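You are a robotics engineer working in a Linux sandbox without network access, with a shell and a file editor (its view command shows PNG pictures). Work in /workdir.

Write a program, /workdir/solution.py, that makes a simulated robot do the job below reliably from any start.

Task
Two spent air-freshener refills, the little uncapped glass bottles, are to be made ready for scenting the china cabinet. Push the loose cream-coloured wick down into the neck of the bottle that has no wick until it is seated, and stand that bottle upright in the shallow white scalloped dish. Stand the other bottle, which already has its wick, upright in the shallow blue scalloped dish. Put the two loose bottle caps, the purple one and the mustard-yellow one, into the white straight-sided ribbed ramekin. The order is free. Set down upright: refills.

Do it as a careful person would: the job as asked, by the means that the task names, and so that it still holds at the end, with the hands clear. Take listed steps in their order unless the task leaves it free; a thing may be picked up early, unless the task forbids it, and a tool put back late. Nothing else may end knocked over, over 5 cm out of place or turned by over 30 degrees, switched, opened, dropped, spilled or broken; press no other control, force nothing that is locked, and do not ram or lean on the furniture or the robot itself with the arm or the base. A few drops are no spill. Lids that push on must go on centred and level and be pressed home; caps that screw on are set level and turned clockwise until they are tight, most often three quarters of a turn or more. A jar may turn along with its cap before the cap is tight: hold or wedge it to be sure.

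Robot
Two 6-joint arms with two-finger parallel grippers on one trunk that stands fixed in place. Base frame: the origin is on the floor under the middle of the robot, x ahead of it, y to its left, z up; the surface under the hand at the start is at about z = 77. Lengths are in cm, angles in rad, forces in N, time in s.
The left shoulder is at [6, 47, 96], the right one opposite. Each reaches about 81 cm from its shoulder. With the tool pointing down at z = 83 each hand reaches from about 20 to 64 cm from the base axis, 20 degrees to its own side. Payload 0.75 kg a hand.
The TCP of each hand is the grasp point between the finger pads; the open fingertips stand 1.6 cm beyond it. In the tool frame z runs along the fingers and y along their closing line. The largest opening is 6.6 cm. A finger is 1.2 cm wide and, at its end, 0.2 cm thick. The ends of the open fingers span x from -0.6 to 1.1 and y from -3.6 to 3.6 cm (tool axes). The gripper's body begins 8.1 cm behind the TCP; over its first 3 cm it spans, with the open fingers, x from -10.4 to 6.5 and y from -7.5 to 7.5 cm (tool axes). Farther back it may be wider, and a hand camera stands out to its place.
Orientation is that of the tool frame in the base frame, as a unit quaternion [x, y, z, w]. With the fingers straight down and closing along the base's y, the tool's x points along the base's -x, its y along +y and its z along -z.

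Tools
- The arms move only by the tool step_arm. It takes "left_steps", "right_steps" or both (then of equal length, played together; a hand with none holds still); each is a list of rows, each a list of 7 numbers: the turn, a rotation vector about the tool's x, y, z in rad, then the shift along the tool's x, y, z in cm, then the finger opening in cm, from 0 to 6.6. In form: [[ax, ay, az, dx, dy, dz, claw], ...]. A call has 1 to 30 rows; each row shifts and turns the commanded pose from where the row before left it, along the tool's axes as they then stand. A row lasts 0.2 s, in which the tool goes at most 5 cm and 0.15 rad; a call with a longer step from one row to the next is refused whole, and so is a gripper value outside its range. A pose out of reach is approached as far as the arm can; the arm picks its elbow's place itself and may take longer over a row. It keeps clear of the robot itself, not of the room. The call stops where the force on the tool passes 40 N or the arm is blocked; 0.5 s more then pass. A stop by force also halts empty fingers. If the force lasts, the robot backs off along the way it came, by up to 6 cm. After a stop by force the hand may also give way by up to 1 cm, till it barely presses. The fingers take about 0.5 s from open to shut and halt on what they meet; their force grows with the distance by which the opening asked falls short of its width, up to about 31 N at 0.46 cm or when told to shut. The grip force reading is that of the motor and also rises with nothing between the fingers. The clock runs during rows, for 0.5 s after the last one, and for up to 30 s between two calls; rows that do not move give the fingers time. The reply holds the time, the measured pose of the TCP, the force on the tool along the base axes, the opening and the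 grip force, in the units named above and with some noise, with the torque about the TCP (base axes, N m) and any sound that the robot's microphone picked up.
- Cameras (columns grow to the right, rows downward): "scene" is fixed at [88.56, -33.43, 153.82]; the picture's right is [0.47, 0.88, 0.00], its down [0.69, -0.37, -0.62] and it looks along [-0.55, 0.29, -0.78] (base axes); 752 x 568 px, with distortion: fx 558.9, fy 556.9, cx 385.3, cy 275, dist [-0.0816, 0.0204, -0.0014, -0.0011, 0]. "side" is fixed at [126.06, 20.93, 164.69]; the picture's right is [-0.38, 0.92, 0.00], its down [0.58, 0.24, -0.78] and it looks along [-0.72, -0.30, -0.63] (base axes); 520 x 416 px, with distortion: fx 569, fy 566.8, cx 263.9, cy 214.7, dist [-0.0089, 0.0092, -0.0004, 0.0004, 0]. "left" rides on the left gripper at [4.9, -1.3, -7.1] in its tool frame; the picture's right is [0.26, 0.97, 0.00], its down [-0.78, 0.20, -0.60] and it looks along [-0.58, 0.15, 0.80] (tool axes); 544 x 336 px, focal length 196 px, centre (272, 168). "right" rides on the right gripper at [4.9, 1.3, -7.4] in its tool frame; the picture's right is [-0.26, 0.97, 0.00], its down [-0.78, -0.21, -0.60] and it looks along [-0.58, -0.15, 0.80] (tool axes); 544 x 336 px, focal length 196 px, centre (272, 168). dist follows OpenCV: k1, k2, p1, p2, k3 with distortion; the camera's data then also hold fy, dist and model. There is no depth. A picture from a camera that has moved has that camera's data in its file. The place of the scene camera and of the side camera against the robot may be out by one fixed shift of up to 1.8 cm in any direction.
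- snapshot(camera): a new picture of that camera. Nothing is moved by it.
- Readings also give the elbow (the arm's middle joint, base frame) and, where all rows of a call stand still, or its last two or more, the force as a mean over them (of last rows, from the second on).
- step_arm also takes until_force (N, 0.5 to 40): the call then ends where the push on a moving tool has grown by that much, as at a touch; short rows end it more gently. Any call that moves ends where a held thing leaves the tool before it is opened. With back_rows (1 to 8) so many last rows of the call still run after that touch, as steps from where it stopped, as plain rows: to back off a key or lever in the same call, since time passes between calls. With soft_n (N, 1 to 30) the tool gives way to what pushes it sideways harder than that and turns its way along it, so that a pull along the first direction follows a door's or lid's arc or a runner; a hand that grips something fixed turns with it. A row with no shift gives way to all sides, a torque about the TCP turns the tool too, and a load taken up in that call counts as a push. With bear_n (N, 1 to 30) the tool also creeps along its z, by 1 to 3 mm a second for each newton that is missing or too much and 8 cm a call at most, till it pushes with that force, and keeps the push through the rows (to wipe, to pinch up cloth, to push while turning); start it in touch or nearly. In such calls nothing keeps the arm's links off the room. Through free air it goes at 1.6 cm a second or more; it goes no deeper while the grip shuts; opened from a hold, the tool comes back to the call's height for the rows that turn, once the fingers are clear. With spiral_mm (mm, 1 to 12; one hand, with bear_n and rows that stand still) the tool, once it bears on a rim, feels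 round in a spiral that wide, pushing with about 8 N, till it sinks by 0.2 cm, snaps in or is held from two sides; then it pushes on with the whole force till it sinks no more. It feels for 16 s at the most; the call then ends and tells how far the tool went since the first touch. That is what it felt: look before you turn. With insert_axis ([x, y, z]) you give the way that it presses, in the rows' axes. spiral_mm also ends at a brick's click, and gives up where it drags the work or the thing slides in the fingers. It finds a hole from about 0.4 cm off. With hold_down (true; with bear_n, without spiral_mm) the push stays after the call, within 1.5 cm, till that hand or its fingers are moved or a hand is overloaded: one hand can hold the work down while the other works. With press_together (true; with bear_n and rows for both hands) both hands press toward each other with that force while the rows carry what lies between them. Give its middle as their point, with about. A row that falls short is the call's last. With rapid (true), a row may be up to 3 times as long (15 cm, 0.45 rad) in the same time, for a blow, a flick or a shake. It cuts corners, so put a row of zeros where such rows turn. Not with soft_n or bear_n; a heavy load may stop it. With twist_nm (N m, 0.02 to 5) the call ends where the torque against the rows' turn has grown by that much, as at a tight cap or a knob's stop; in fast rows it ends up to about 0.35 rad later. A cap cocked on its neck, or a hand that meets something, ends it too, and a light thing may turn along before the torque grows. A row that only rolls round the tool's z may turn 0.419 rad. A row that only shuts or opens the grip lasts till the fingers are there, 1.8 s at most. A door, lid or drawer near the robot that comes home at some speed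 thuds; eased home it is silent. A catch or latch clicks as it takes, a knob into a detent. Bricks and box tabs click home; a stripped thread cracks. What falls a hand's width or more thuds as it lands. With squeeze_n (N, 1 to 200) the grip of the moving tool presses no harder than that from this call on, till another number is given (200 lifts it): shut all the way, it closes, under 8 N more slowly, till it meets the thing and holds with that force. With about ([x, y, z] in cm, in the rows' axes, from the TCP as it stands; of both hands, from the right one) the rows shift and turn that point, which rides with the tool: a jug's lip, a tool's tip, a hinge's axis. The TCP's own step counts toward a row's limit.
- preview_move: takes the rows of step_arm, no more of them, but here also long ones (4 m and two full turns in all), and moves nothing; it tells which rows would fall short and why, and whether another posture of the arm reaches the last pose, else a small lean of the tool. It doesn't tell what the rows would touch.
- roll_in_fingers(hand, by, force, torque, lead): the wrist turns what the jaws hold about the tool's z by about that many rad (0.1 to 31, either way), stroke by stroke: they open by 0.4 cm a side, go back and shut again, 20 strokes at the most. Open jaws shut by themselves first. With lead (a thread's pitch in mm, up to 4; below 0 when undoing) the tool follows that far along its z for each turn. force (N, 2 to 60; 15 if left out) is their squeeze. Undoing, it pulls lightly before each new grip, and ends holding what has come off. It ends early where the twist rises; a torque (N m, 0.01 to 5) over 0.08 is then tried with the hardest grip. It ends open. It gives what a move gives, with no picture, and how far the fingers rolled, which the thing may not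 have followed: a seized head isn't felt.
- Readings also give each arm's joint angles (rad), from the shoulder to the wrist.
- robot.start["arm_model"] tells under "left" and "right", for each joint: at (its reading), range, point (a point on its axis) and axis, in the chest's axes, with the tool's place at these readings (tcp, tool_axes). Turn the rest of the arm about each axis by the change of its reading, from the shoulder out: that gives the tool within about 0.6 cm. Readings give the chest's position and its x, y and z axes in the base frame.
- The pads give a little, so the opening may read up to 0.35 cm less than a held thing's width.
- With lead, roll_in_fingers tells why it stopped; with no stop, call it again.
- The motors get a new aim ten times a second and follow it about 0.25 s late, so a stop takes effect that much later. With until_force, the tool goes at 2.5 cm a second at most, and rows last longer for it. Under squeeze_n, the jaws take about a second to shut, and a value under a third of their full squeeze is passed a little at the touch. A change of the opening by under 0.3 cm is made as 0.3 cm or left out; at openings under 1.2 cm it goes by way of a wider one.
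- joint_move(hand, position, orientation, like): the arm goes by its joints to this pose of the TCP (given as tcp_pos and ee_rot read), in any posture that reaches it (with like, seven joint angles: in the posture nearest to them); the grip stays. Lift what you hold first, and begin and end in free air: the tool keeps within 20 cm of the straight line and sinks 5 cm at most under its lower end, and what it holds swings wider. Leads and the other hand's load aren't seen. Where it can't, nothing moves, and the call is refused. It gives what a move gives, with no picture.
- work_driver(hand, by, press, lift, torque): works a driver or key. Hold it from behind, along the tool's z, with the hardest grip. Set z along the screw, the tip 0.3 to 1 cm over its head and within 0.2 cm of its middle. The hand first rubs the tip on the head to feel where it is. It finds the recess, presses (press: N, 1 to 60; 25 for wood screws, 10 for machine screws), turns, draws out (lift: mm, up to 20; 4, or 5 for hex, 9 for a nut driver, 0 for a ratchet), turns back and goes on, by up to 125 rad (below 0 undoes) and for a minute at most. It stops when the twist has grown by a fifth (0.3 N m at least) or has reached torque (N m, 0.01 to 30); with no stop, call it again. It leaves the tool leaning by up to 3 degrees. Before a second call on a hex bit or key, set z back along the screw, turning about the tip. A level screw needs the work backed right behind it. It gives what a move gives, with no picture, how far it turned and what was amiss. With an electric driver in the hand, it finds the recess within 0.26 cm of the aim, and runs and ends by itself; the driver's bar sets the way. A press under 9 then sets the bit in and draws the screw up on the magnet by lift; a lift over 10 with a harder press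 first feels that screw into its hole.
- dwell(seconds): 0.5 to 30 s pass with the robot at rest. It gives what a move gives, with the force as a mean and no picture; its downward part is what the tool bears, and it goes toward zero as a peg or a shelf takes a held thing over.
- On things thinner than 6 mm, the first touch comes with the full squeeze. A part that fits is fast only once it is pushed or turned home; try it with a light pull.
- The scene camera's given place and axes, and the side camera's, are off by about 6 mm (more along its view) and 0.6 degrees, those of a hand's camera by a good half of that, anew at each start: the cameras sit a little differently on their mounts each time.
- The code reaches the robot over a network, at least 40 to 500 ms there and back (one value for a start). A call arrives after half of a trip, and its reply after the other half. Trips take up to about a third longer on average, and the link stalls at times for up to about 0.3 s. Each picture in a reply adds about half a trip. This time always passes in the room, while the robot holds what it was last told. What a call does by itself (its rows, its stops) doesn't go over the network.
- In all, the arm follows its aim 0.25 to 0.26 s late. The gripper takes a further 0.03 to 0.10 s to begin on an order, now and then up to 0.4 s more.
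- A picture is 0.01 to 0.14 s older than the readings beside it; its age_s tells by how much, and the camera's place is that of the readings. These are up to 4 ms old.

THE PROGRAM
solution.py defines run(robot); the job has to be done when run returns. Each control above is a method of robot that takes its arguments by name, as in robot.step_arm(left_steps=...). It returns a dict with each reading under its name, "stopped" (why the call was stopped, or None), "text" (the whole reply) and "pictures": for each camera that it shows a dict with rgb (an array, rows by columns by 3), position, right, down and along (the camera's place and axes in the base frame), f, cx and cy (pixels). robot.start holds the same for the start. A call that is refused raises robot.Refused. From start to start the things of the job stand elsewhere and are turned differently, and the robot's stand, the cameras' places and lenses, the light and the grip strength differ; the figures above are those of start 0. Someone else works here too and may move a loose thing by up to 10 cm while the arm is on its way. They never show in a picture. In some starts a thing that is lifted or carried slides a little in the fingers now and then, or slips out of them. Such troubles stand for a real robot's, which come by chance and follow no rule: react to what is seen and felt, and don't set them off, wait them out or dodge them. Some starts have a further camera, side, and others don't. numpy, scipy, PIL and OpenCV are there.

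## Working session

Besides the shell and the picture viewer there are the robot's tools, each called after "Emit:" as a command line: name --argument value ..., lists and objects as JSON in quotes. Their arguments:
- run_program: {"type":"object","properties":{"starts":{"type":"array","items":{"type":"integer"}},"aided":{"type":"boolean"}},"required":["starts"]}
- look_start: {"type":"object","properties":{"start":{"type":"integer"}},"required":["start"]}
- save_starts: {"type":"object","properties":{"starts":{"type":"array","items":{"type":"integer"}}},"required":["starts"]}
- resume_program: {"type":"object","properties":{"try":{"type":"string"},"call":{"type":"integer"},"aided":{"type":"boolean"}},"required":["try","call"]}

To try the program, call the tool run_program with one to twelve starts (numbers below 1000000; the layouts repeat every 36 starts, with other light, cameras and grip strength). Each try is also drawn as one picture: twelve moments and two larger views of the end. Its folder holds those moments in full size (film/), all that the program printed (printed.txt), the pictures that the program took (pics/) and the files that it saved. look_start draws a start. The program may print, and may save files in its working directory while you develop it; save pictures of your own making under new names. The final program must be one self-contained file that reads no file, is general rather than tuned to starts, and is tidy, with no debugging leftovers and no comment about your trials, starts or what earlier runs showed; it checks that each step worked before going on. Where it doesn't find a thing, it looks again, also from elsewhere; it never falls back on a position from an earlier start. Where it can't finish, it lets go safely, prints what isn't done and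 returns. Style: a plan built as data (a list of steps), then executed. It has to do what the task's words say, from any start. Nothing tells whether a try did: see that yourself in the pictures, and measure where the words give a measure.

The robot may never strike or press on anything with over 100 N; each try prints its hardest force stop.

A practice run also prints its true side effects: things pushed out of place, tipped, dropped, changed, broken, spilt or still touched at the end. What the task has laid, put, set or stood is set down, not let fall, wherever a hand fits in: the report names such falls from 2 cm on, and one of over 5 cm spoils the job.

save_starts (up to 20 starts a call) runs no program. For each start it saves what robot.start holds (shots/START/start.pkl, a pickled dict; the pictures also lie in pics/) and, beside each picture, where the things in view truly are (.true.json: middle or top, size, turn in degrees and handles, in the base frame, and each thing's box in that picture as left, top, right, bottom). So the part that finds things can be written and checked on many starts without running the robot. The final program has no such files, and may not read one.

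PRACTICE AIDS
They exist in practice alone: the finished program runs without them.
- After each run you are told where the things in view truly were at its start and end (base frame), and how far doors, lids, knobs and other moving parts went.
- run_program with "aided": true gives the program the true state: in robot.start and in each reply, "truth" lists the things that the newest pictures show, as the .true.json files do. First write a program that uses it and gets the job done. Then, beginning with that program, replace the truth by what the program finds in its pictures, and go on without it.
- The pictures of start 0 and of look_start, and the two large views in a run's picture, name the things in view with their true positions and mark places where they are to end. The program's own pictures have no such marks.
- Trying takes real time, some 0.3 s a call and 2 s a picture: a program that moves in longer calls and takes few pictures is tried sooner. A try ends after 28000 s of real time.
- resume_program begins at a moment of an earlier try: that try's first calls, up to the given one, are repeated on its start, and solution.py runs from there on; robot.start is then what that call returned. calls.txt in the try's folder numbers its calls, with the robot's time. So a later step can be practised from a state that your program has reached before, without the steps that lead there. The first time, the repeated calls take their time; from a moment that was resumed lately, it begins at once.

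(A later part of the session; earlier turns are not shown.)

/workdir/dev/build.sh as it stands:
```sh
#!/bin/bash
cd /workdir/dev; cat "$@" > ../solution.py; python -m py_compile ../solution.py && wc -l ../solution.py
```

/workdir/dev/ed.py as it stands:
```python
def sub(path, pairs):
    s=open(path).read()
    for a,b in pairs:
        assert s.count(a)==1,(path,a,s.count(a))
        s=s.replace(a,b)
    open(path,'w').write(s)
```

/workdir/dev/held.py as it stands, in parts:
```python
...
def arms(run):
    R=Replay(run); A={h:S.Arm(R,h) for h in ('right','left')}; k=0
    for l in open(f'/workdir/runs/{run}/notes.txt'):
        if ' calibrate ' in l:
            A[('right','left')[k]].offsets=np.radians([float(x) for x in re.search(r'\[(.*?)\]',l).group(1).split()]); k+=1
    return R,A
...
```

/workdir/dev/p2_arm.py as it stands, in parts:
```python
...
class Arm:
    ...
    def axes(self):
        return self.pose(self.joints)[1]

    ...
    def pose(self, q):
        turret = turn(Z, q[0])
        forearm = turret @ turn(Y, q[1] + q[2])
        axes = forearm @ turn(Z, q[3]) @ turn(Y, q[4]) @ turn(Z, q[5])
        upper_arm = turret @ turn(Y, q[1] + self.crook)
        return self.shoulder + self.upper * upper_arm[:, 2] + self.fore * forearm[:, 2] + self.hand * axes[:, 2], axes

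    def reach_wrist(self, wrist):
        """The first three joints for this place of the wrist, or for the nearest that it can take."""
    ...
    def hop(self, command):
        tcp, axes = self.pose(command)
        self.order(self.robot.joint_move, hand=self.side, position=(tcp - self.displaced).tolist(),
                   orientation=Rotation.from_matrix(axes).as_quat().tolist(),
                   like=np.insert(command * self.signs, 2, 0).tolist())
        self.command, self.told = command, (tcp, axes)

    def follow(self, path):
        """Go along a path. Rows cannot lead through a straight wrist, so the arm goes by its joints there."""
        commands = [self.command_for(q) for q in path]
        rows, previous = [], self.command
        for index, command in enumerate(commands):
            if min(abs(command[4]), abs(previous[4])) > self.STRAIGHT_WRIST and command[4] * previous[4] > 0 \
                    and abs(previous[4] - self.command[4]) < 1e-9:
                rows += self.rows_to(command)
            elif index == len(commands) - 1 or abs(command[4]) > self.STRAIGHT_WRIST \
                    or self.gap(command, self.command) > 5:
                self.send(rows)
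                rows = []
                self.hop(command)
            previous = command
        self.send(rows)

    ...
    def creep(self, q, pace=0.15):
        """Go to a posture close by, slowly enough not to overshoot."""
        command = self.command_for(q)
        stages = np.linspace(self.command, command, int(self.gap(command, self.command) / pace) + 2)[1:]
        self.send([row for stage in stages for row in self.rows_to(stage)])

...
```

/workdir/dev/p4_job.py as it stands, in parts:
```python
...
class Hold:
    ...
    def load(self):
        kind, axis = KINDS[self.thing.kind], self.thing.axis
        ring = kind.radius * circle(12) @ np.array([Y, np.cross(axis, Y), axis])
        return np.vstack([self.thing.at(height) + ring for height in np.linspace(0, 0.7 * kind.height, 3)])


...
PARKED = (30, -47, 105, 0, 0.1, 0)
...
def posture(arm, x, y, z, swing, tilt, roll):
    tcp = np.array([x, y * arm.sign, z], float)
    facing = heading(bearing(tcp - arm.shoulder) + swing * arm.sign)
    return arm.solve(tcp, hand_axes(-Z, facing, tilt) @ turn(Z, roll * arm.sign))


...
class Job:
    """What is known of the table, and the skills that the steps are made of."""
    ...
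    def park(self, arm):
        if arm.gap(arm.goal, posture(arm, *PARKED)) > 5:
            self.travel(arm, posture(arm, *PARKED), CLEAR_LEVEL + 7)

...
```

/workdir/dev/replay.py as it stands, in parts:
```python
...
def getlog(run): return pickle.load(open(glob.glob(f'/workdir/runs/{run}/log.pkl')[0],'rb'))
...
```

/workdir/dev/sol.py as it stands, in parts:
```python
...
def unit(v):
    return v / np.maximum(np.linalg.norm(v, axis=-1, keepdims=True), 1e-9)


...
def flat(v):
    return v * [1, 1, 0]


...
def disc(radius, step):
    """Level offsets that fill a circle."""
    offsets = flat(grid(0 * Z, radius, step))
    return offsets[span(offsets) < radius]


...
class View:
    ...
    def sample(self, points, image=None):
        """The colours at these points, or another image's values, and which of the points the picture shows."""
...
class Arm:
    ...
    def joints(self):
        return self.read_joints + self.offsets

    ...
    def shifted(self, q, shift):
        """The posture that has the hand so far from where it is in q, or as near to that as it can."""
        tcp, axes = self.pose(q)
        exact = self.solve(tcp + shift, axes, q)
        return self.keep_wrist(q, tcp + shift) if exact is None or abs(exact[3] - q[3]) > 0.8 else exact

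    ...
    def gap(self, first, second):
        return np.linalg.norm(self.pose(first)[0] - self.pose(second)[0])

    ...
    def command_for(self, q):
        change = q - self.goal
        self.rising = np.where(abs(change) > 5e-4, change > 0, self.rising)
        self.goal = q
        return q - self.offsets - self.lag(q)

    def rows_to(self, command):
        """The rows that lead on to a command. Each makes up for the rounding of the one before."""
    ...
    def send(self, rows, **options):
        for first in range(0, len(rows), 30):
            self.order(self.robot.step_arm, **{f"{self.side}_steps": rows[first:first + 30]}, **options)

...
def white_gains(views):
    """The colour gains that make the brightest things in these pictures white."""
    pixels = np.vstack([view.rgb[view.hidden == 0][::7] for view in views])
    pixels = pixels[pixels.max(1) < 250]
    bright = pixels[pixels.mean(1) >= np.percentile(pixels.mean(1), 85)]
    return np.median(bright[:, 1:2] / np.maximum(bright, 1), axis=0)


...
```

View /workdir/view/c.png

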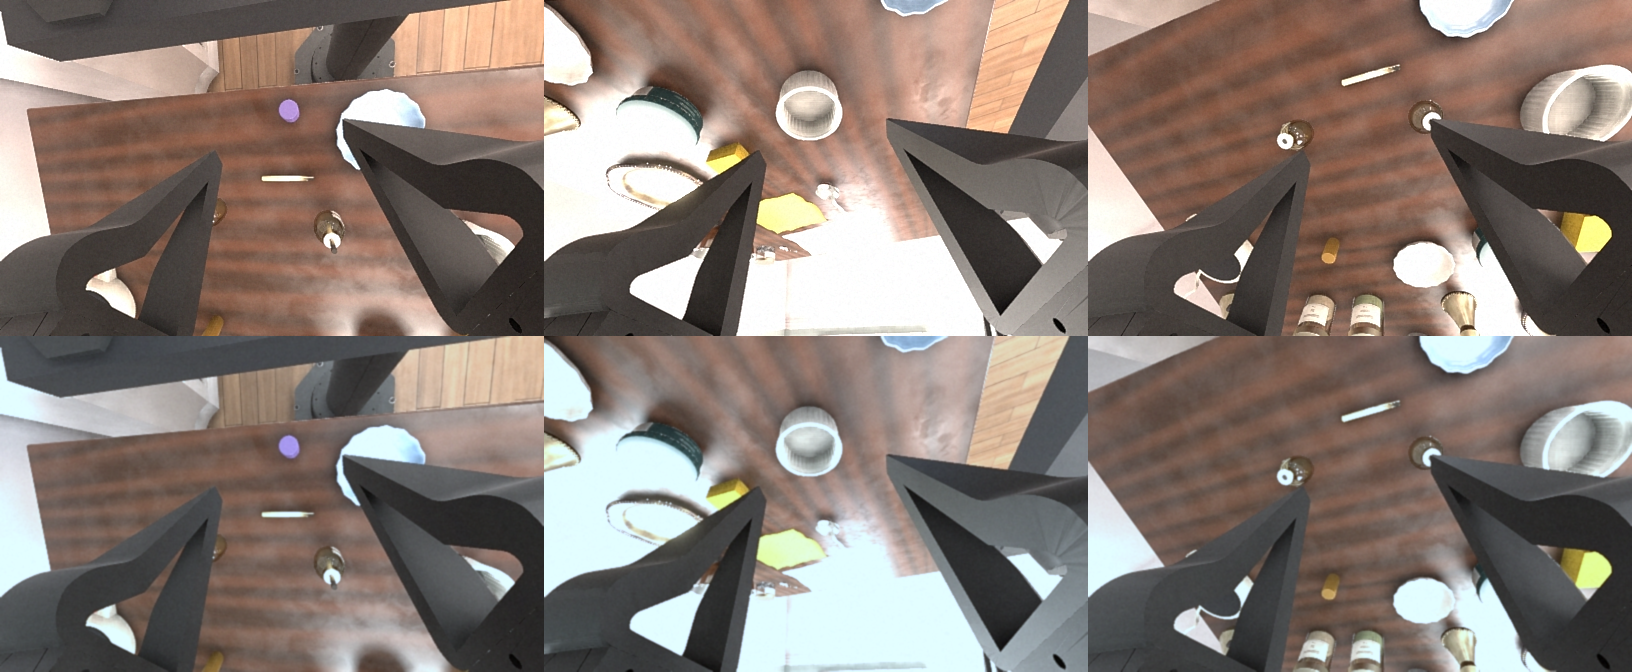

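```bash
cd /workdir/dev; cat t29.py; cat t31.py; ls /tmp/tour_*.pkl | wc -l; cat t34.py | head -30
```

```text
"""cache the first tours"""
from replay import *
import sol as S, os
for run in sys.argv[1:]:
    if os.path.exists(f'/tmp/tour_{run}.pkl'): continue
    R=Replay(run); a=S.Arm(R,'right'); V=[]
    for i,(n,kw,r) in enumerate(R.log):
        if n=='snapshot':
            R.i=i-1; V.append(a.snap())
            if len(V)==14: break
    a.calibrate(V); job=S.Job(R); d=job.mismatch(V); a.displace(d,V)
    T={t['name']:t for t in R.start.get('truth',[])}
    for n,kw,r in R.log[:i]:
        for t in r.get('truth') or []: T[t['name']]=t
    for v in V: v.grains={}
    pickle.dump((V,T),open(f'/tmp/tour_{run}.pkl','wb')); print(run,d,flush=True)
"""the first survey on the cached tours"""
from sol import *
from replay import Replay
import pickle,glob,time,sys
np.set_printoptions(suppress=True,precision=2,linewidth=200)
TN={'white dish':'white scent dish','blue dish':'blue scent dish','ramekin':'ramekin','purple cap':'lavender refill cap','yellow cap':'vanilla refill cap','bare bottle':'vanilla refill bottle','wicked bottle':'lavender refill bottle','wick':'vanilla wick'}
R=Replay('014_start8')
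for f in sorted(glob.glob('/tmp/tour_*.pkl'))[int(sys.argv[1])::2]:
    V,T=pickle.load(open(f,'rb')); job=Job(R); job.tour=lambda arm:V; job.unseen=set(TN); t=time.time(); job.survey(job.arms[0])
    off={n:job.things[n].middle-T[TN[n]]['centre'] for n in job.things}; m=np.median(list(off.values()),0)
    print(f[10:-4],job.unseen or '',m,' '.join('%s %.2f/%.1f'%(''.join(w[:2] for w in n.split()),job.things[n].score,np.linalg.norm(off[n]-m)) for n in off),'%.0f'%np.degrees(bearing(job.things['wick'].axis)),'%.0fs'%(time.time()-t))
20
"""the last survey on cached tours, given the true last places"""
from sol import *
from replay import Replay
import pickle,glob,time,sys
np.set_printoptions(suppress=True,precision=2,linewidth=200)
TN={'white dish':'white scent dish','blue dish':'blue scent dish','ramekin':'ramekin','purple cap':'lavender refill cap','yellow cap':'vanilla refill cap','bare bottle':'vanilla refill bottle','wicked bottle':'lavender refill bottle'}
R=Replay('014_start8')
for f in [f'/tmp/tr_018_start{s}.pkl' for s in '24_506_right 24_556_left 24_609_right 24_921_right 19_444_right 22_494_right 23_759_right 26_367_right 27_529_right 28_388_right'.split()][int(sys.argv[1])::2]:
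    V,T=pickle.load(open(f,'rb')); job=Job(R); job.tour=lambda arm:V; job.unseen=set(TN); job.seated=True
    for n in TN:
        k=kind_of(n); job.things[n]=Thing(k,np.array(T[TN[n]]['centre'])-Z*KINDS[k].height/2,Z,1,WICK_PROUD*(k=='bottle'))
    t=time.time(); job.survey(job.arms[0])
    off={n:job.things[n].middle-T[TN[n]]['centre'] for n in job.things}; m=np.median(list(off.values()),0)
    print(f[8:-4],job.unseen or '',m,' '.join('%s %.2f/%.1f'%(''.join(w[:2] for w in n.split()),job.things[n].score,np.linalg.norm(off[n]-m)) for n in off),[s.done(job) for s in PLAN],'%.0fs'%(time.time()-t))
```

```bash
cd /workdir/dev; cat p1_vision.py p2_arm.py p3_plan.py p4_job.py > sol.py; ls ../runs | grep '^02[23]' > /tmp/r.txt; (python t29.py $(sed -n 'p;n' /tmp/r.txt) > /dev/null 2>/tmp/e1 &  python t29.py $(sed -n 'n;p' /tmp/r.txt) >/dev/null 2>/tmp/e2; wait); tail -n3 /tmp/e1 /tmp/e2; cat > t45.py <<'EOF'
"""white balance references"""
from sol import *
import pickle,glob
np.set_printoptions(suppress=True,precision=2,linewidth=200)
def rat(p): return np.median(np.log(p[:,1:2]/np.maximum(p,1)),axis=0)[[0,2]]
rows=[]
for f in sorted(glob.glob('/tmp/tour_*.pkl')):
    V,T=pickle.load(open(f,'rb'))
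    old=np.log(white_gains(V))[[0,2]]
    fin=np.vstack([v.rgb[cv2.erode(v.hidden,np.ones((25,25),np.uint8))>0][::5] for v in V]); fin=fin[(fin.mean(1)>25)&(fin.mean(1)<130)]
    c=np.array(T['ramekin']['centre']); ram=[]
    for v in V:
        rgb,seen=v.sample(c+Z*2.3+disc(3,0.3),v.rgb); ram.append(rgb[seen&(rgb.max(1)<245)&(rgb.min(1)>60)])
    ram=np.vstack(ram); allp=np.vstack([v.rgb[v.hidden==0][::7] for v in V])
    rows.append(np.r_[old,rat(fin),rat(ram)])
    print(f[10:-4].ljust(11),'old',old,'fing',rat(fin),'ram',rat(ram),'burnt %.2f'%(allp.min(1)>245).mean(),'fl %.0f'%np.median(fin))
r=np.array(rows)
for n,d in (('old-ram',r[:,:2]-r[:,4:]),('fing-ram',r[:,2:4]-r[:,4:]),('old-fing',r[:,:2]-r[:,2:4])): print(n,np.round(np.median(d,0),3).tolist(),np.round(d.std(0),3).tolist(),np.round(abs(d-np.median(d,0)).max(0),3).tolist())
EOF
python t45.py | tail -28
```

```text
==> /tmp/e1 <==

==> /tmp/e2 <==
019_start32 old [-0.07  0.02] fing [-0.08  0.03] ram [-0.07  0.06] burnt 0.01 fl 44
019_start34 old [ 0.   -0.01] fing [0. 0.] ram [0.01 0.03] burnt 0.01 fl 45
019_start35 old [ 0.02 -0.05] fing [ 0.03 -0.07] ram [ 0.03 -0.03] burnt 0.00 fl 43
022_start36 old [-0.03 -0.01] fing [-0.04 -0.02] ram [-0.03  0.02] burnt 0.00 fl 43
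022_start37 old [-0.05  0.05] fing [-0.05  0.07] ram [-0.05  0.1 ] burnt 0.01 fl 49
022_start38 old [0.   0.02] fing [0.   0.03] ram [0.   0.07] burnt 0.00 fl 41
022_start39 old [-0.02  0.03] fing [-0.02  0.04] ram [-0.02  0.07] burnt 0.01 fl 41
022_start40 old [ 0.13 -0.09] fing [ 0.16 -0.11] ram [ 0.14 -0.06] burnt 0.01 fl 46
022_start41 old [-0.03 -0.01] fing [-0.04  0.  ] ram [-0.03  0.03] burnt 0.01 fl 45
022_start42 old [-0.08 -0.01] fing [-0.1  0. ] ram [-0.07  0.02] burnt 0.01 fl 42
022_start43 old [-0.02  0.06] fing [-0.02  0.08] ram [-0.01  0.1 ] burnt 0.00 fl 45
022_start44 old [-0.06  0.07] fing [-0.08  0.1 ] ram [-0.07  0.12] burnt 0.00 fl 42
022_start45 old [0.01 0.03] fing [0.01 0.04] ram [0.01 0.08] burnt 0.01 fl 41
023_start46 old [ 0.04 -0.05] fing [ 0.06 -0.06] ram [ 0.06 -0.02] burnt 0.02 fl 46
023_start47 old [-0.01  0.02] fing [0.   0.03] ram [-0.01  0.06] burnt 0.01 fl 45
023_start48 old [-0.01  0.  ] fing [0. 0.] ram [0.   0.03] burnt 0.02 fl 41
023_start49 old [ 0.   -0.02] fing [0. 0.] ram [0.01 0.02] burnt 0.01 fl 40
023_start50 old [-0.02 -0.02] fing [-0.03 -0.03] ram [-0.02  0.  ] burnt 0.01 fl 43
023_start51 old [-0.01  0.02] fing [-0.02  0.03] ram [-0.    0.06] burnt 0.01 fl 41
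023_start52 old [-0.05  0.  ] fing [-0.06  0.  ] ram [-0.05  0.04] burnt 0.01 fl 40
023_start53 old [-0.11  0.08] fing [-0.09  0.06] ram [-0.07  0.09] burnt 0.17 fl 66
023_start54 old [-0.03 -0.01] fing [-0.04 -0.02] ram [-0.03  0.01] burnt 0.00 fl 42
023_start55 old [-0.05  0.01] fing [-0.06  0.02] ram [-0.05  0.05] burnt 0.01 fl 43
023_start56 old [-0.07  0.04] fing [-0.08  0.05] ram [-0.07  0.08] burnt 0.03 fl 52
023_start57 old [-0.04  0.01] fing [-0.04  0.02] ram [-0.04  0.06] burnt 0.01 fl 43
old-ram [-0.004000000189989805, -0.03999999910593033] [0.008999999612569809, 0.008999999612569809] [0.03700000047683716, 0.029999999329447746]
fing-ram [-0.00800000037997961, -0.03099999949336052] [0.00800000037997961, 0.006000000052154064] [0.02199999988079071, 0.014999999664723873]
old-fing [0.004999999888241291, -0.008999999612569809] [0.012000000104308128, 0.012000000104308128] [0.03700000047683716, 0.035999998450279236]
```

```bash
cd /workdir/dev; cat > t46.py <<'EOF'
from replay import *
import sol as S
st,log=getlog('023_start48')
print({k:st[k] for k in st if k.startswith(('left_','right_tcp'))})
for n,kw,r in log[:7]:
    print(n,{k:(np.round(v[:3],2).tolist(),len(v)) if 'steps' in k else v for k,v in kw.items()}); print('   ',r['left_tcp_pos'],r['left_ft_force'],r['left_joint angles'],r['left_elbow'],r['stopped'] and r['stopped'][:40])
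import glob
for f in sorted(glob.glob('/workdir/runs/02[23]*/log.pkl')):
    s,_=pickle.load(open(f,'rb')); print(f[14:25],s['left_tcp_pos'],s['left_joint angles'][3],s['right_tcp_pos'],end=' | ')
EOF
python t46.py
```

```text
{'left_tcp_pos': [28.97, -1.53, 103.47], 'left_ee_rot': [0.001, 1.0, 0.008, -0.003], 'left_ft_force': [-1.7, 3.0, -2.6], 'left_torque': [0.34, 0.17, -0.02], 'left_opening': 6.59, 'left_grip_force': 0.1, 'left_joint angles': [1.129, 0.923, 0.0, 0.157, 0.0, 2.077, 1.126], 'left_elbow': [17.79, 22.09, 109.29], 'right_tcp_pos': [29.16, -34.13, 113.59]}
step_arm {'left_steps': ([[0.05, -0.03, 0.02, -0.05, 2.01, -2.35, 6.6], [0.0, -0.0, 0.02, 0.01, 1.61, 0.03, 6.6], [0.0, -0.0, 0.02, 0.05, 1.61, 0.02, 6.6]], 30)}
    [28.69, -0.5, 102.28] [3.8, -9.8, 5.8] [1.126, 0.951, 0.0, 0.15, 0.0, 2.142, 1.117] [18.0, 21.79, 108.59] stopped in row 2 (left hand): the force 
step_arm {'right_steps': ([[-0.0, -0.0, -0.0, 0.01, 0.14, 0.06, 6.6]], 1)}
    [28.62, -0.4, 102.28] [5.0, -11.4, 7.7] [1.126, 0.949, 0.0, 0.154, 0.0, 2.145, 1.117] [18.01, 21.93, 108.59] None
joint_move {'hand': 'right', 'position': [29.178510906905178, -34.01081156194396, 113.57000832949417], 'orientation': [-0.0011537338660185588, 0.9999982512712762, 0.001174719113122915, -0.0008867849578390055], 'like': [0.5086, -0.2803343023984517, 0.0, 1.6132685145984875, 0.003, 1.809065787799964, 0.5069999999999999]}
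    [28.61, -0.39, 102.28] [5.3, -12.0, 8.4] [1.126, 0.949, 0.0, 0.154, 0.0, 2.147, 1.117] [18.01, 21.93, 108.59] None
step_arm {'left_steps': ([[0.04, -0.02, -0.0, 0.29, 1.03, -1.95, 6.6], [0.0, 0.0, 0.0, -0.0, -0.0, 0.0, 6.6], [0.0, 0.0, 0.0, -0.0, -0.01, 0.0, 6.6]], 5)}
    [28.35, 0.15, 101.53] [10.9, -22.4, 12.3] [1.126, 0.967, 0.0, 0.154, 0.002, 2.182, 1.115] [18.12, 21.7, 108.19] stopped in row 2 (left hand): the force 
step_arm {'left_steps': ([[0.05, -0.03, 0.02, 0.05, 2.15, -2.06, 6.6], [0.01, -0.0, 0.02, -0.0, 1.56, 0.15, 6.6], [0.01, -0.0, 0.02, 0.03, 1.55, 0.14, 6.6]], 30)}
    [29.76, 47.25, 104.85] [11.9, -1.5, 6.4] [-0.035, -0.478, 0.0, 2.072, 0.03, 1.435, -0.035] [-2.49, 46.7, 125.4] None
step_arm {'right_steps': ([[0.0, 0.0, 0.0, 0.0, 0.0, 0.0, 6.6], [0.0, 0.0, 0.0, 0.0, 0.0, 0.0, 6.6]], 2)}
    [29.72, 47.34, 104.85] [11.5, -1.2, 5.1] [-0.038, -0.48, 0.0, 2.073, 0.031, 1.433, -0.037] [-2.49, 46.7, 125.4] None
step_arm {'right_steps': ([[-0.01, 0.06, 0.02, -1.3, 0.12, 0.72, 6.6], [-0.01, 0.06, 0.02, -1.28, 0.25, 1.11, 6.6], [-0.01, 0.06, 0.02, -1.34, 0.27, 1.04, 6.6]], 9)}
    [29.69, 47.35, 104.83] [9.6, -1.3, 4.2] [-0.04, -0.48, 0.0, 2.073, 0.031, 1.433, -0.037] [-2.58, 46.7, 125.41] None
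022_start36 [29.02, -1.13, 104.56] 0.271 [37.73, -38.1, 104.51] | 022_start37 [35.23, 3.65, 100.38] 0.789 [38.43, -34.37, 104.64] | 022_start38 [35.36, 2.73, 100.42] 0.693 [45.87, -35.41, 103.36] | 022_start39 [28.96, -1.1, 100.32] 0.672 [28.04, -21.71, 113.58] | 022_start40 [28.82, 3.57, 104.41] 0.897 [39.15, -33.34, 107.22] | 022_start41 [28.92, -2.15, 100.4] 0.539 [32.06, -36.17, 113.02] | 022_start42 [28.8, 3.49, 105.14] 0.852 [30.53, -32.53, 103.19] | 022_start43 [35.29, 3.17, 100.41] 0.745 [44.48, -33.42, 103.67] | 022_start44 [35.39, 0.33, 100.4] 0.243 [37.0, -30.18, 108.86] | 022_start45 [35.42, 1.08, 100.37] 0.473 [31.98, -31.67, 106.75] | 023_start46 [35.4, 0.78, 100.34] 0.421 [34.51, -32.34, 105.09] | 023_start47 [35.31, 2.94, 100.33] 0.721 [36.04, -26.46, 104.57] | 023_start48 [28.97, -1.53, 103.47] 0.157 [29.16, -34.13, 113.59] | 023_start49 [28.98, -0.64, 100.46] 0.724 [35.09, -40.1, 106.1] | 023_start50 [29.02, 0.11, 100.37] 0.792 [28.12, -21.56, 113.37] | 023_start51 [35.31, 2.45, 100.44] 0.668 [29.4, -29.79, 111.82] | 023_start52 [35.26, 3.34, 100.34] 0.759 [43.2, -40.25, 102.88] | 023_start53 [28.99, -1.55, 102.46] 0.447 [39.61, -44.12, 112.17] | 023_start54 [35.19, 4.29, 102.52] 0.738 [37.12, -33.48, 103.07] | 023_start55 [28.97, -1.67, 100.38] 0.606 [35.4, -46.26, 113.24] | 023_start56 [35.42, 0.68, 100.36] 0.384 [31.68, -27.36, 111.95] | 023_start57 [28.98, 1.51, 106.56] 0.552 [36.01, -32.07, 106.96] | 
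```

```bash
cd /workdir; ls runs/023_start48/pics | head -5; ls runs/023_start48/film | head -3; python - <<'EOF'
import cv2,glob,numpy as np
fs=sorted(glob.glob('/workdir/runs/023_start48/film/*.png'))
a=cv2.imread(fs[0]); print(a.shape); cv2.imwrite('/workdir/view/c.png',a)
EOF
```

```text
000_left.json
000_left.png
000_right.json
000_right.png
000_scene.json
00_0s.png
01_29s.png
02_55s.png
(400, 640, 3)
```

View /workdir/view/c.png

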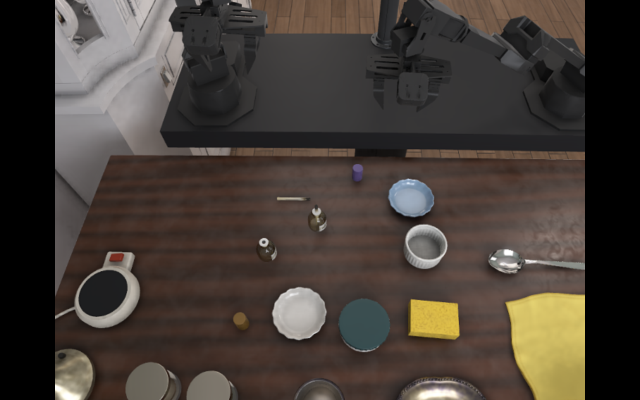

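```bash
cd /workdir/dev; cat > t47.py <<'EOF'
from sol import *
import pickle,glob
rows=[]
for f in sorted(glob.glob('/tmp/tour_*.pkl')):
    V,T=pickle.load(open(f,'rb'))
    old=np.log(white_gains(V))[[0,2]]
    fin=np.vstack([v.rgb[cv2.erode(v.hidden,np.ones((25,25),np.uint8))>0] for v in V]); fin=fin[fin.mean(1)<np.percentile(fin.mean(1),70)].mean(0)
    c=np.array(T['ramekin']['centre']); ram=[]
    for v in V:
        rgb,seen=v.sample(c+Z*2.3+disc(3,0.3),v.rgb); ram.append(rgb[seen&(rgb.max(1)<245)&(rgb.min(1)>60)])
    ram=np.vstack(ram); ram=np.median(np.log(ram[:,1:2]/ram),0)[[0,2]]
    rows.append(np.r_[old,np.log(fin[1]/fin)[[0,2]],np.log((fin[1]+4)/(fin+4))[[0,2]],ram])
r=np.array(rows); tgt=r[:,6:]+[-0.004,-0.04]
for n,x in (('old',r[:,:2]),('fing',r[:,2:4]),('fing+4',r[:,4:6])):
    print(n,[np.polyfit(x[:,k],tgt[:,k],1).round(3).tolist() for k in (0,1)],'plain residual',(x-tgt).mean(0).round(3),(x-tgt).std(0).round(3),abs(x-tgt).max(0).round(3))
EOF
python t47.py
cat > exp_park.py <<'EOF'


def _run(robot):
    job = Job(robot); arm = job.arms[1]
    print('elbow', arm.goal[2])
    if arm.goal[2] < 0.5:
        q = arm.shifted(arm.goal, 3.0 * unit(flat(arm.shoulder - arm.tcp)))
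        print(q, arm.gap(q, arm.goal))
        command = arm.command_for(q)
        for stage in np.linspace(arm.command, command, 16)[1:].reshape(5, 3, 6):
            arm.send([row for s in stage for row in arm.rows_to(s)]); print(arm.joints[2].round(2), arm.force, arm.tcp)
    job.park(arm); print(arm.tcp)
EOF
./build.sh p1_vision.py p2_arm.py p3_plan.py p4_job.py rec.py exp_park.py
```

```text
old [[1.063, 0.002], [1.139, -0.004]] plain residual [-0.001  0.003] [0.009 0.009] [0.037 0.03 ]
fing [[0.829, 0.008], [0.85, -0.012]] plain residual [-0.014  0.015] [0.011 0.008] [0.034 0.032]
fing+4 [[0.921, 0.008], [0.948, -0.011]] plain residual [-0.01   0.012] [0.006 0.004] [0.021 0.021]
1906 ../solution.py
```

Emit:
run_program --starts '[48]' --aided true

```text
start 48: the program ran to its end; ended at 3 s after 2 calls; force stops 1, the hardest at 40 N; side effects: none; picture: runs/024_start48/film.png
truly, at the start (base frame, cm): vanilla refill bottle middle [48.8, -29.9, 80.0], turned -157.0 degrees; white scent dish middle [62.5, -21.9, 78.0], turned -20.0 degrees; lavender refill bottle middle [41.0, -19.0, 80.0], turned -180.0 degrees; blue scent dish middle [34.2, 3.2, 78.0], turned 2.0 degrees; lavender refill cap middle [27.1, -9.5, 79.0], turned 11.0 degrees; ramekin middle [47.6, 4.8, 79.3], turned -80.0 degrees; vanilla refill cap middle [64.6, -33.4, 79.0], turned -22.0 degrees; lavender wick middle [41.0, -19.0, 81.5], turned -180.0 degrees; vanilla wick middle [34.0, -25.0, 77.3], turned -180.0 degrees; polishing sponge middle [63.5, 5.0, 78.6]; polish lid middle [65.0, -9.0, 80.3], turned -90.0 degrees; silver polish tub middle [65.0, -9.0, 78.8], turned -90.0 degrees; serving spoon middle [51.0, 32.0, 78.1], turned -92.0 degrees
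truly, at the end (base frame, cm): vanilla refill bottle middle [48.8, -29.9, 80.0], turned -157.0 degrees; white scent dish middle [62.5, -21.9, 78.0], turned -20.0 degrees; lavender refill bottle middle [41.0, -19.0, 80.0], turned -180.0 degrees; blue scent dish middle [34.2, 3.2, 78.0], turned 2.0 degrees; lavender refill cap middle [27.1, -9.5, 79.0], turned 11.0 degrees; ramekin middle [47.6, 4.8, 79.3], turned -80.0 degrees; vanilla refill cap middle [64.6, -33.4, 79.0], turned -22.0 degrees; lavender wick middle [41.0, -19.0, 81.5], turned -180.0 degrees; vanilla wick middle [34.0, -25.0, 77.3], turned -180.0 degrees; polishing sponge middle [63.5, 5.0, 78.6]; polish lid middle [65.0, -9.0, 80.3], turned -90.0 degrees; serving spoon middle [51.0, 32.0, 78.1], turned -92.0 degrees; silver polish tub middle [65.0, -9.0, 78.8], turned -90.0 degrees
elbow 0.157
[-1.13  0.59  0.79 -0.    1.78 -1.13] 2.9999999999999933
0.15 [ 0.3 -3.6  6.5] [ 28.88  -1.26 105.01]
Traceback (most recent call last):
  File "solution.py", line 1888, in run
    try: _run(r)
         ~~~~^^^
  File "solution.py", line 1905, in _run
    arm.send([row for s in stage for row in arm.rows_to(s)]); print(arm.joints[2].round(2), arm.force, arm.tcp)
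    ~~~~~~~~^^^^^^^^^^^^^^^^^^^^^^^^^^^^^^^^^^^^^^^^^^^^^^^^
  File "solution.py", line 788, in send
    self.order(self.robot.step_arm, **{f"{self.side}_steps": rows[first:first + 30]}, **options)
    ~~~~~~~~~~^^^^^^^^^^^^^^^^^^^^^^^^^^^^^^^^^^^^^^^^^^^^^^^^^^^^^^^^^^^^^^^^^^^^^^^^^^^^^^^^^^
  File "solution.py", line 784, in order
    raise Trouble(f"the {self.side} arm was stopped: {fault}")
<run_path>.Trouble: the left arm was stopped: stopped in row 3 (left hand): the force on the tool passed its limit at 40 N (the readings are from after the stop); the commanded pose is now the measured one
```

```bash
cd /workdir/dev; cat > exp_park.py <<'EOF'


def _run(robot):
    job = Job(robot); arm = job.arms[1]
    print('elbow', arm.goal[2], robot.start['arm_model']['left']['range'])
    if arm.goal[2] < 0.6:
        q = arm.shifted(arm.goal, 3.0 * unit(flat(arm.shoulder - arm.tcp)))
        arm.hop(arm.command_for(q)); print(q, arm.joints, arm.force, arm.tcp)
    job.park(arm); print(arm.tcp)
EOF
./build.sh p1_vision.py p2_arm.py p3_plan.py p4_job.py rec.py exp_park.py
```

```text
1903 ../solution.py
```

Emit:
run_program --starts '[48]' --aided true

```text
start 48: the program ran to its end; ended at 2 s after 1 calls; force stops 1, the hardest at 40 N; side effects: none; picture: runs/025_start48/film.png
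truly, at the start (base frame, cm): vanilla refill bottle middle [48.8, -29.9, 80.0], turned -157.0 degrees; white scent dish middle [62.5, -21.9, 78.0], turned -20.0 degrees; lavender refill bottle middle [41.0, -19.0, 80.0], turned -180.0 degrees; blue scent dish middle [34.2, 3.2, 78.0], turned 2.0 degrees; lavender refill cap middle [27.1, -9.5, 79.0], turned 11.0 degrees; ramekin middle [47.6, 4.8, 79.3], turned -80.0 degrees; vanilla refill cap middle [64.6, -33.4, 79.0], turned -22.0 degrees; lavender wick middle [41.0, -19.0, 81.5], turned -180.0 degrees; vanilla wick middle [34.0, -25.0, 77.3], turned -180.0 degrees; polishing sponge middle [63.5, 5.0, 78.6]; polish lid middle [65.0, -9.0, 80.3], turned -90.0 degrees; silver polish tub middle [65.0, -9.0, 78.8], turned -90.0 degrees; serving spoon middle [51.0, 32.0, 78.1], turned -92.0 degrees
truly, at the end (base frame, cm): vanilla refill bottle middle [48.8, -29.9, 80.0], turned -157.0 degrees; white scent dish middle [62.5, -21.9, 78.0], turned -20.0 degrees; lavender refill bottle middle [41.0, -19.0, 80.0], turned -180.0 degrees; blue scent dish middle [34.2, 3.2, 78.0], turned 2.0 degrees; lavender refill cap middle [27.1, -9.5, 79.0], turned 11.0 degrees; ramekin middle [47.6, 4.8, 79.3], turned -80.0 degrees; vanilla refill cap middle [64.6, -33.4, 79.0], turned -22.0 degrees; lavender wick middle [41.0, -19.0, 81.5], turned -180.0 degrees; vanilla wick middle [34.0, -25.0, 77.3], turned -180.0 degrees; polishing sponge middle [63.5, 5.0, 78.6]; serving spoon middle [51.0, 32.0, 78.1], turned -92.0 degrees; polish lid middle [65.0, -9.0, 80.3], turned -90.0 degrees
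elbow 0.157 [[-3.05433, 3.05433], [-1.81514, 1.22173], [0.0, 0.0], [0.03491, 3.10669], [-3.05433, 3.05433], [-1.8326, 2.19911], [-3.05433, 3.05433]]
d_for(q)); print(q, arm.joints, arm.force, arm.tcp)
    ~~~~~~~^^^^^^^^^^^^^^^^^^^^
  File "solution.py", line 792, in hop
    self.order(self.robot.joint_move, hand=self.side, position=(tcp - self.displaced).tolist(),
    ~~~~~~~~~~^^^^^^^^^^^^^^^^^^^^^^^^^^^^^^^^^^^^^^^^^^^^^^^^^^^^^^^^^^^^^^^^^^^^^^^^^^^^^^^^^
               orientation=Rotation.from_matrix(axes).as_quat().tolist(),
               ^^^^^^^^^^^^^^^^^^^^^^^^^^^^^^^^^^^^^^^^^^^^^^^^^^^^^^^^^^
               like=np.insert(command * self.signs, 2, 0).tolist())
               ^^^^^^^^^^^^^^^^^^^^^^^^^^^^^^^^^^^^^^^^^^^^^^^^^^^^
  File "solution.py", line 784, in order
    raise Trouble(f"the {self.side} arm was stopped: {fault}")
<run_path>.Trouble: the left arm was stopped: stopped (left hand): the force on the tool passed its limit at 40 N (the readings are from after the stop); the commanded pose is now the measured one
```

```bash
cd /workdir/dev; cat > exp_park.py <<'EOF'


def _run(robot):
    job = Job(robot); arm = job.arms[1]
    print('elbow', arm.goal[2], 'crook', arm.crook)
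    q = arm.shifted(arm.goal, 4.5 * unit(arm.shoulder - (arm.tcp - arm.hand * arm.axes[:, 2])))
    rows = arm.rows_to(arm.command_for(q)); print(len(rows))
    try: arm.send(rows)
    except Trouble as t: print(str(t)[:60])
    print(q, arm.joints, arm.force, arm.tcp)
    job.park(arm); print(arm.tcp)
EOF
./build.sh p1_vision.py p2_arm.py p3_plan.py p4_job.py rec.py exp_park.py
```

```text
1905 ../solution.py
```

Emit:
run_program --starts '[48]' --aided true

```text
start 48: the program ran to its end; ended at 3 s after 2 calls; force stops 2, the hardest at 40 N; side effects: none; picture: runs/026_start48/film.png
truly, at the start (base frame, cm): vanilla refill bottle middle [48.8, -29.9, 80.0], turned -157.0 degrees; white scent dish middle [62.5, -21.9, 78.0], turned -20.0 degrees; lavender refill bottle middle [41.0, -19.0, 80.0], turned -180.0 degrees; blue scent dish middle [34.2, 3.2, 78.0], turned 2.0 degrees; lavender refill cap middle [27.1, -9.5, 79.0], turned 11.0 degrees; ramekin middle [47.6, 4.8, 79.3], turned -80.0 degrees; vanilla refill cap middle [64.6, -33.4, 79.0], turned -22.0 degrees; lavender wick middle [41.0, -19.0, 81.5], turned -180.0 degrees; vanilla wick middle [34.0, -25.0, 77.3], turned -180.0 degrees; polishing sponge middle [63.5, 5.0, 78.6]; polish lid middle [65.0, -9.0, 80.3], turned -90.0 degrees; silver polish tub middle [65.0, -9.0, 78.8], turned -90.0 degrees; serving spoon middle [51.0, 32.0, 78.1], turned -92.0 degrees
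truly, at the end (base frame, cm): vanilla refill bottle middle [48.8, -29.9, 80.0], turned -157.0 degrees; white scent dish middle [62.5, -21.9, 78.0], turned -20.0 degrees; lavender refill bottle middle [41.0, -19.0, 80.0], turned -180.0 degrees; blue scent dish middle [34.2, 3.2, 78.0], turned 2.0 degrees; lavender refill cap middle [27.1, -9.5, 79.0], turned 11.0 degrees; ramekin middle [47.6, 4.8, 79.3], turned -80.0 degrees; vanilla refill cap middle [64.6, -33.4, 79.0], turned -22.0 degrees; lavender wick middle [41.0, -19.0, 81.5], turned -180.0 degrees; vanilla wick middle [34.0, -25.0, 77.3], turned -180.0 degrees; polishing sponge middle [63.5, 5.0, 78.6]; serving spoon middle [51.0, 32.0, 78.1], turned -92.0 degrees; polish lid middle [65.0, -9.0, 80.3], turned -90.0 degrees; silver polish tub middle [65.0, -9.0, 78.8], turned -90.0 degrees
elbow 0.157 crook 0.19599234985746028
1
the left arm was stopped: stopped in row 1 (left hand): the 
[-1.13  0.52  0.97 -0.    1.67 -1.13] [-1.13  0.97  0.15 -0.    2.13 -1.13] [-2.6  4.2 -9.6] [ 28.62  -0.8  101.18]
^^^^^^^^^^^^^^^^^^^^^^^^^^
  File "solution.py", line 1175, in travel
    arm.follow(route(arm, q, self.others(held and held.name), held.load if held else NO_LOAD, level))
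    ~~~~~~~~~~^^^^^^^^^^^^^^^^^^^^^^^^^^^^^^^^^^^^^^^^^^^^^^^^^^^^^^^^^^^^^^^^^^^^^^^^^^^^^^^^^^^^^^^
  File "solution.py", line 811, in follow
    self.send(rows)
    ~~~~~~~~~^^^^^^
  File "solution.py", line 788, in send
    self.order(self.robot.step_arm, **{f"{self.side}_steps": rows[first:first + 30]}, **options)
    ~~~~~~~~~~^^^^^^^^^^^^^^^^^^^^^^^^^^^^^^^^^^^^^^^^^^^^^^^^^^^^^^^^^^^^^^^^^^^^^^^^^^^^^^^^^^
  File "solution.py", line 784, in order
    raise Trouble(f"the {self.side} arm was stopped: {fault}")
<run_path>.Trouble: the left arm was stopped: stopped in row 2 (left hand): the force on the tool passed its limit at 40 N (the readings are from after the stop); the commanded pose is now the measured one
```

```bash
cd /workdir/dev; python - <<'EOF'
from replay import *
for run in ('024_start48','025_start48','026_start48'):
    st,log=getlog(run)
    for n,kw,r in log: print(run,n,round(r['time'],1),r['left_joint angles'],r['left_tcp_pos'],r['left_ft_force'])
EOF
cat > exp_park.py <<'EOF'


def _run(robot):
    job = Job(robot); arm = job.arms[1]
    for k in range(4):
        try: arm.hop(arm.command_for(posture(arm, *PARKED))); break
        except Trouble as t: print(str(t)[:60])
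        finally: print(arm.joints, arm.force, arm.tcp)
EOF
./build.sh p1_vision.py p2_arm.py p3_plan.py p4_job.py rec.py exp_park.py
```

```text
024_start48 step_arm 1.3 [1.129, 0.897, 0.0, 0.154, 0.0, 2.08, 1.126] [28.88, -1.26, 105.01] [0.3, -3.6, 6.5]
024_start48 step_arm 2.9 [1.129, 0.948, 0.0, 0.15, 0.002, 2.133, 1.126] [28.57, -0.7, 102.41] [-2.3, 3.8, -7.6]
025_start48 joint_move 1.5 [1.129, 0.932, 0.0, 0.148, 0.0, 2.161, 1.126] [28.34, -0.1, 103.41] [9.1, -20.3, 13.5]
026_start48 step_arm 1.1 [1.129, 0.97, 0.0, 0.152, 0.002, 2.135, 1.126] [28.62, -0.8, 101.18] [-2.6, 4.2, -9.6]
026_start48 step_arm 2.5 [1.119, 0.955, 0.0, 0.147, 0.003, 2.183, 1.107] [28.58, 0.34, 102.32] [15.7, -31.3, 17.8]
1902 ../solution.py
```

Emit:
run_program --starts '[48]' --aided true

```text
start 48: the program ran to its end; ended at 5 s after 2 calls; force stops 1, the hardest at 62 N; side effects: none; picture: runs/027_start48/film.png
truly, at the start (base frame, cm): vanilla refill bottle middle [48.8, -29.9, 80.0], turned -157.0 degrees; white scent dish middle [62.5, -21.9, 78.0], turned -20.0 degrees; lavender refill bottle middle [41.0, -19.0, 80.0], turned -180.0 degrees; blue scent dish middle [34.2, 3.2, 78.0], turned 2.0 degrees; lavender refill cap middle [27.1, -9.5, 79.0], turned 11.0 degrees; ramekin middle [47.6, 4.8, 79.3], turned -80.0 degrees; vanilla refill cap middle [64.6, -33.4, 79.0], turned -22.0 degrees; lavender wick middle [41.0, -19.0, 81.5], turned -180.0 degrees; vanilla wick middle [34.0, -25.0, 77.3], turned -180.0 degrees; polishing sponge middle [63.5, 5.0, 78.6]; polish lid middle [65.0, -9.0, 80.3], turned -90.0 degrees; silver polish tub middle [65.0, -9.0, 78.8], turned -90.0 degrees; serving spoon middle [51.0, 32.0, 78.1], turned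 -92.0 degrees
truly, at the end (base frame, cm): vanilla refill bottle middle [48.8, -29.9, 80.0], turned -157.0 degrees; white scent dish middle [62.5, -21.9, 78.0], turned -20.0 degrees; lavender refill bottle middle [41.0, -19.0, 80.0], turned -180.0 degrees; blue scent dish middle [34.2, 3.2, 78.0], turned 2.0 degrees; lavender refill cap middle [27.1, -9.5, 79.0], turned 11.0 degrees; ramekin middle [47.6, 4.8, 79.3], turned -80.0 degrees; vanilla refill cap middle [64.6, -33.4, 79.0], turned -22.0 degrees; lavender wick middle [41.0, -19.0, 81.5], turned -180.0 degrees; vanilla wick middle [34.0, -25.0, 77.3], turned -180.0 degrees; serving spoon middle [51.0, 32.0, 78.1], turned -92.0 degrees
the left arm was stopped: stopped (left hand): the force on 
[-0.96  0.9   0.18 -0.    2.17 -0.95] [ 5.4 -8.4  5.5] [ 35.48   4.7  104.5 ]
[ 0.   -0.46  2.05  0.01  1.45 -0.  ] [11.5 -1.8  6.2] [ 30.1   47.06 104.98]
```

```bash
cd /workdir/dev; cat > exp_park.py <<'EOF'


def _run(robot):
    job = Job(robot); arm = job.arms[1]
    def show(): print(arm.joints, arm.force, arm.tcp)
    try:
        q = arm.goal.copy(); q[2] = arm.crook; q[4] = 2.19
        arm.creep(q, 0.5); show()
        for k in range(3):
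            tcp, axes = arm.pose(arm.goal); wrist = tcp - arm.hand * axes[:, 2]
            q = arm.goal.copy(); q[:3] = arm.reach_wrist(wrist + 1.0 * unit(arm.shoulder - wrist))
            arm.send(arm.rows_to(arm.command_for(q))); print(q); show()
    except Trouble as t: print(str(t)[:60]); show()
EOF
./build.sh p1_vision.py p2_arm.py p3_plan.py p4_job.py rec.py exp_park.py
```

```text
1907 ../solution.py
```

Emit:
run_program --starts '[48]' --aided true

```text
start 48: the program ran to its end; ended at 5 s after 4 calls; force stops 0; side effects: none; picture: runs/028_start48/film.png
truly, at the start (base frame, cm): vanilla refill bottle middle [48.8, -29.9, 80.0], turned -157.0 degrees; white scent dish middle [62.5, -21.9, 78.0], turned -20.0 degrees; lavender refill bottle middle [41.0, -19.0, 80.0], turned -180.0 degrees; blue scent dish middle [34.2, 3.2, 78.0], turned 2.0 degrees; lavender refill cap middle [27.1, -9.5, 79.0], turned 11.0 degrees; ramekin middle [47.6, 4.8, 79.3], turned -80.0 degrees; vanilla refill cap middle [64.6, -33.4, 79.0], turned -22.0 degrees; lavender wick middle [41.0, -19.0, 81.5], turned -180.0 degrees; vanilla wick middle [34.0, -25.0, 77.3], turned -180.0 degrees; polishing sponge middle [63.5, 5.0, 78.6]; polish lid middle [65.0, -9.0, 80.3], turned -90.0 degrees; silver polish tub middle [65.0, -9.0, 78.8], turned -90.0 degrees; serving spoon middle [51.0, 32.0, 78.1], turned -92.0 degrees
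truly, at the end (base frame, cm): vanilla refill bottle middle [48.8, -29.9, 80.0], turned -157.0 degrees; white scent dish middle [62.5, -21.9, 78.0], turned -20.0 degrees; lavender refill bottle middle [41.0, -19.0, 80.0], turned -180.0 degrees; blue scent dish middle [34.2, 3.2, 78.0], turned 2.0 degrees; lavender refill cap middle [27.1, -9.5, 79.0], turned 11.0 degrees; ramekin middle [47.6, 4.8, 79.3], turned -80.0 degrees; vanilla refill cap middle [64.6, -33.4, 79.0], turned -22.0 degrees; lavender wick middle [41.0, -19.0, 81.5], turned -180.0 degrees; vanilla wick middle [34.0, -25.0, 77.3], turned -180.0 degrees; serving spoon middle [51.0, 32.0, 78.1], turned -92.0 degrees
[-1.13  0.92  0.2   0.    2.18 -1.12] [-0.8 -1.2 -1.4] [ 28.07   0.59 103.01]
[-1.13  0.74  0.56  0.    2.19 -1.13]
[-1.13  0.73  0.55  0.01  2.19 -1.12] [ 13.  -28.8   7.7] [ 26.19   4.73 104.14]
[-1.13  0.67  0.71  0.    2.19 -1.13]
[-1.13  0.65  0.71  0.    2.19 -1.12] [ 12.7 -28.3   8.3] [ 25.16   6.9  104.19]
[-1.13  0.61  0.83  0.    2.19 -1.13]
[-1.13  0.59  0.82  0.    2.19 -1.12] [ 12.9 -24.3   5.3] [ 24.34   8.64 104.34]
```

```bash
cd /workdir/dev; cat > e53.py <<'EOF'
from ed import sub
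sub('p2_arm.py',[
('''        """Go along a path. Rows cannot lead through a straight wrist, so the arm goes by its joints there."""
''','''        """Go along a path. Rows cannot lead through a straight wrist, so the arm goes by its joints there.

        An elbow that is beyond straight would go on bending the wrong way, so it is stretched out first.
        """
        if path and self.goal[2] < self.crook:
            self.creep(np.r_[self.goal[:2], self.crook, self.goal[3:]], 0.5)
'''),
])
EOF
python e53.py; cat > exp_park.py <<'EOF'


def _run(robot):
    job = Job(robot); arm = job.arms[1]
    try: job.park(arm)
    except Trouble as t: print(str(t)[:60])
    for n, kw, r in robot.log: print(r['left_joint angles'], r['left_ft_force'])
EOF
./build.sh p1_vision.py p2_arm.py p3_plan.py p4_job.py rec.py exp_park.py
```

```text
1906 ../solution.py
```

Emit:
run_program --starts '[48]' --aided true

```text
start 48: the program ran to its end; ended at 3 s after 2 calls; force stops 1, the hardest at 40 N; side effects: none; picture: runs/029_start48/film.png
truly, at the start (base frame, cm): vanilla refill bottle middle [48.8, -29.9, 80.0], turned -157.0 degrees; white scent dish middle [62.5, -21.9, 78.0], turned -20.0 degrees; lavender refill bottle middle [41.0, -19.0, 80.0], turned -180.0 degrees; blue scent dish middle [34.2, 3.2, 78.0], turned 2.0 degrees; lavender refill cap middle [27.1, -9.5, 79.0], turned 11.0 degrees; ramekin middle [47.6, 4.8, 79.3], turned -80.0 degrees; vanilla refill cap middle [64.6, -33.4, 79.0], turned -22.0 degrees; lavender wick middle [41.0, -19.0, 81.5], turned -180.0 degrees; vanilla wick middle [34.0, -25.0, 77.3], turned -180.0 degrees; polishing sponge middle [63.5, 5.0, 78.6]; polish lid middle [65.0, -9.0, 80.3], turned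 -90.0 degrees; silver polish tub middle [65.0, -9.0, 78.8], turned -90.0 degrees; serving spoon middle [51.0, 32.0, 78.1], turned -92.0 degrees
truly, at the end (base frame, cm): vanilla refill bottle middle [48.8, -29.9, 80.0], turned -157.0 degrees; white scent dish middle [62.5, -21.9, 78.0], turned -20.0 degrees; lavender refill bottle middle [41.0, -19.0, 80.0], turned -180.0 degrees; blue scent dish middle [34.2, 3.2, 78.0], turned 2.0 degrees; lavender refill cap middle [27.1, -9.5, 79.0], turned 11.0 degrees; ramekin middle [47.6, 4.8, 79.3], turned -80.0 degrees; vanilla refill cap middle [64.6, -33.4, 79.0], turned -22.0 degrees; lavender wick middle [41.0, -19.0, 81.5], turned -180.0 degrees; vanilla wick middle [34.0, -25.0, 77.3], turned -180.0 degrees; polishing sponge middle [63.5, 5.0, 78.6]; serving spoon middle [51.0, 32.0, 78.1], turned -92.0 degrees; polish lid middle [65.0, -9.0, 80.3], turned -90.0 degrees; silver polish tub middle [65.0, -9.0, 78.8], turned -90.0 degrees
the left arm was stopped: stopped in row 3 (left hand): the 
[1.127, 0.941, 0.0, 0.173, -0.002, 2.087, 1.124] [-1.9, 1.0, -5.1]
[1.117, 0.937, 0.0, 0.147, -0.002, 2.171, 1.1] [13.7, -27.6, 19.0]
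```

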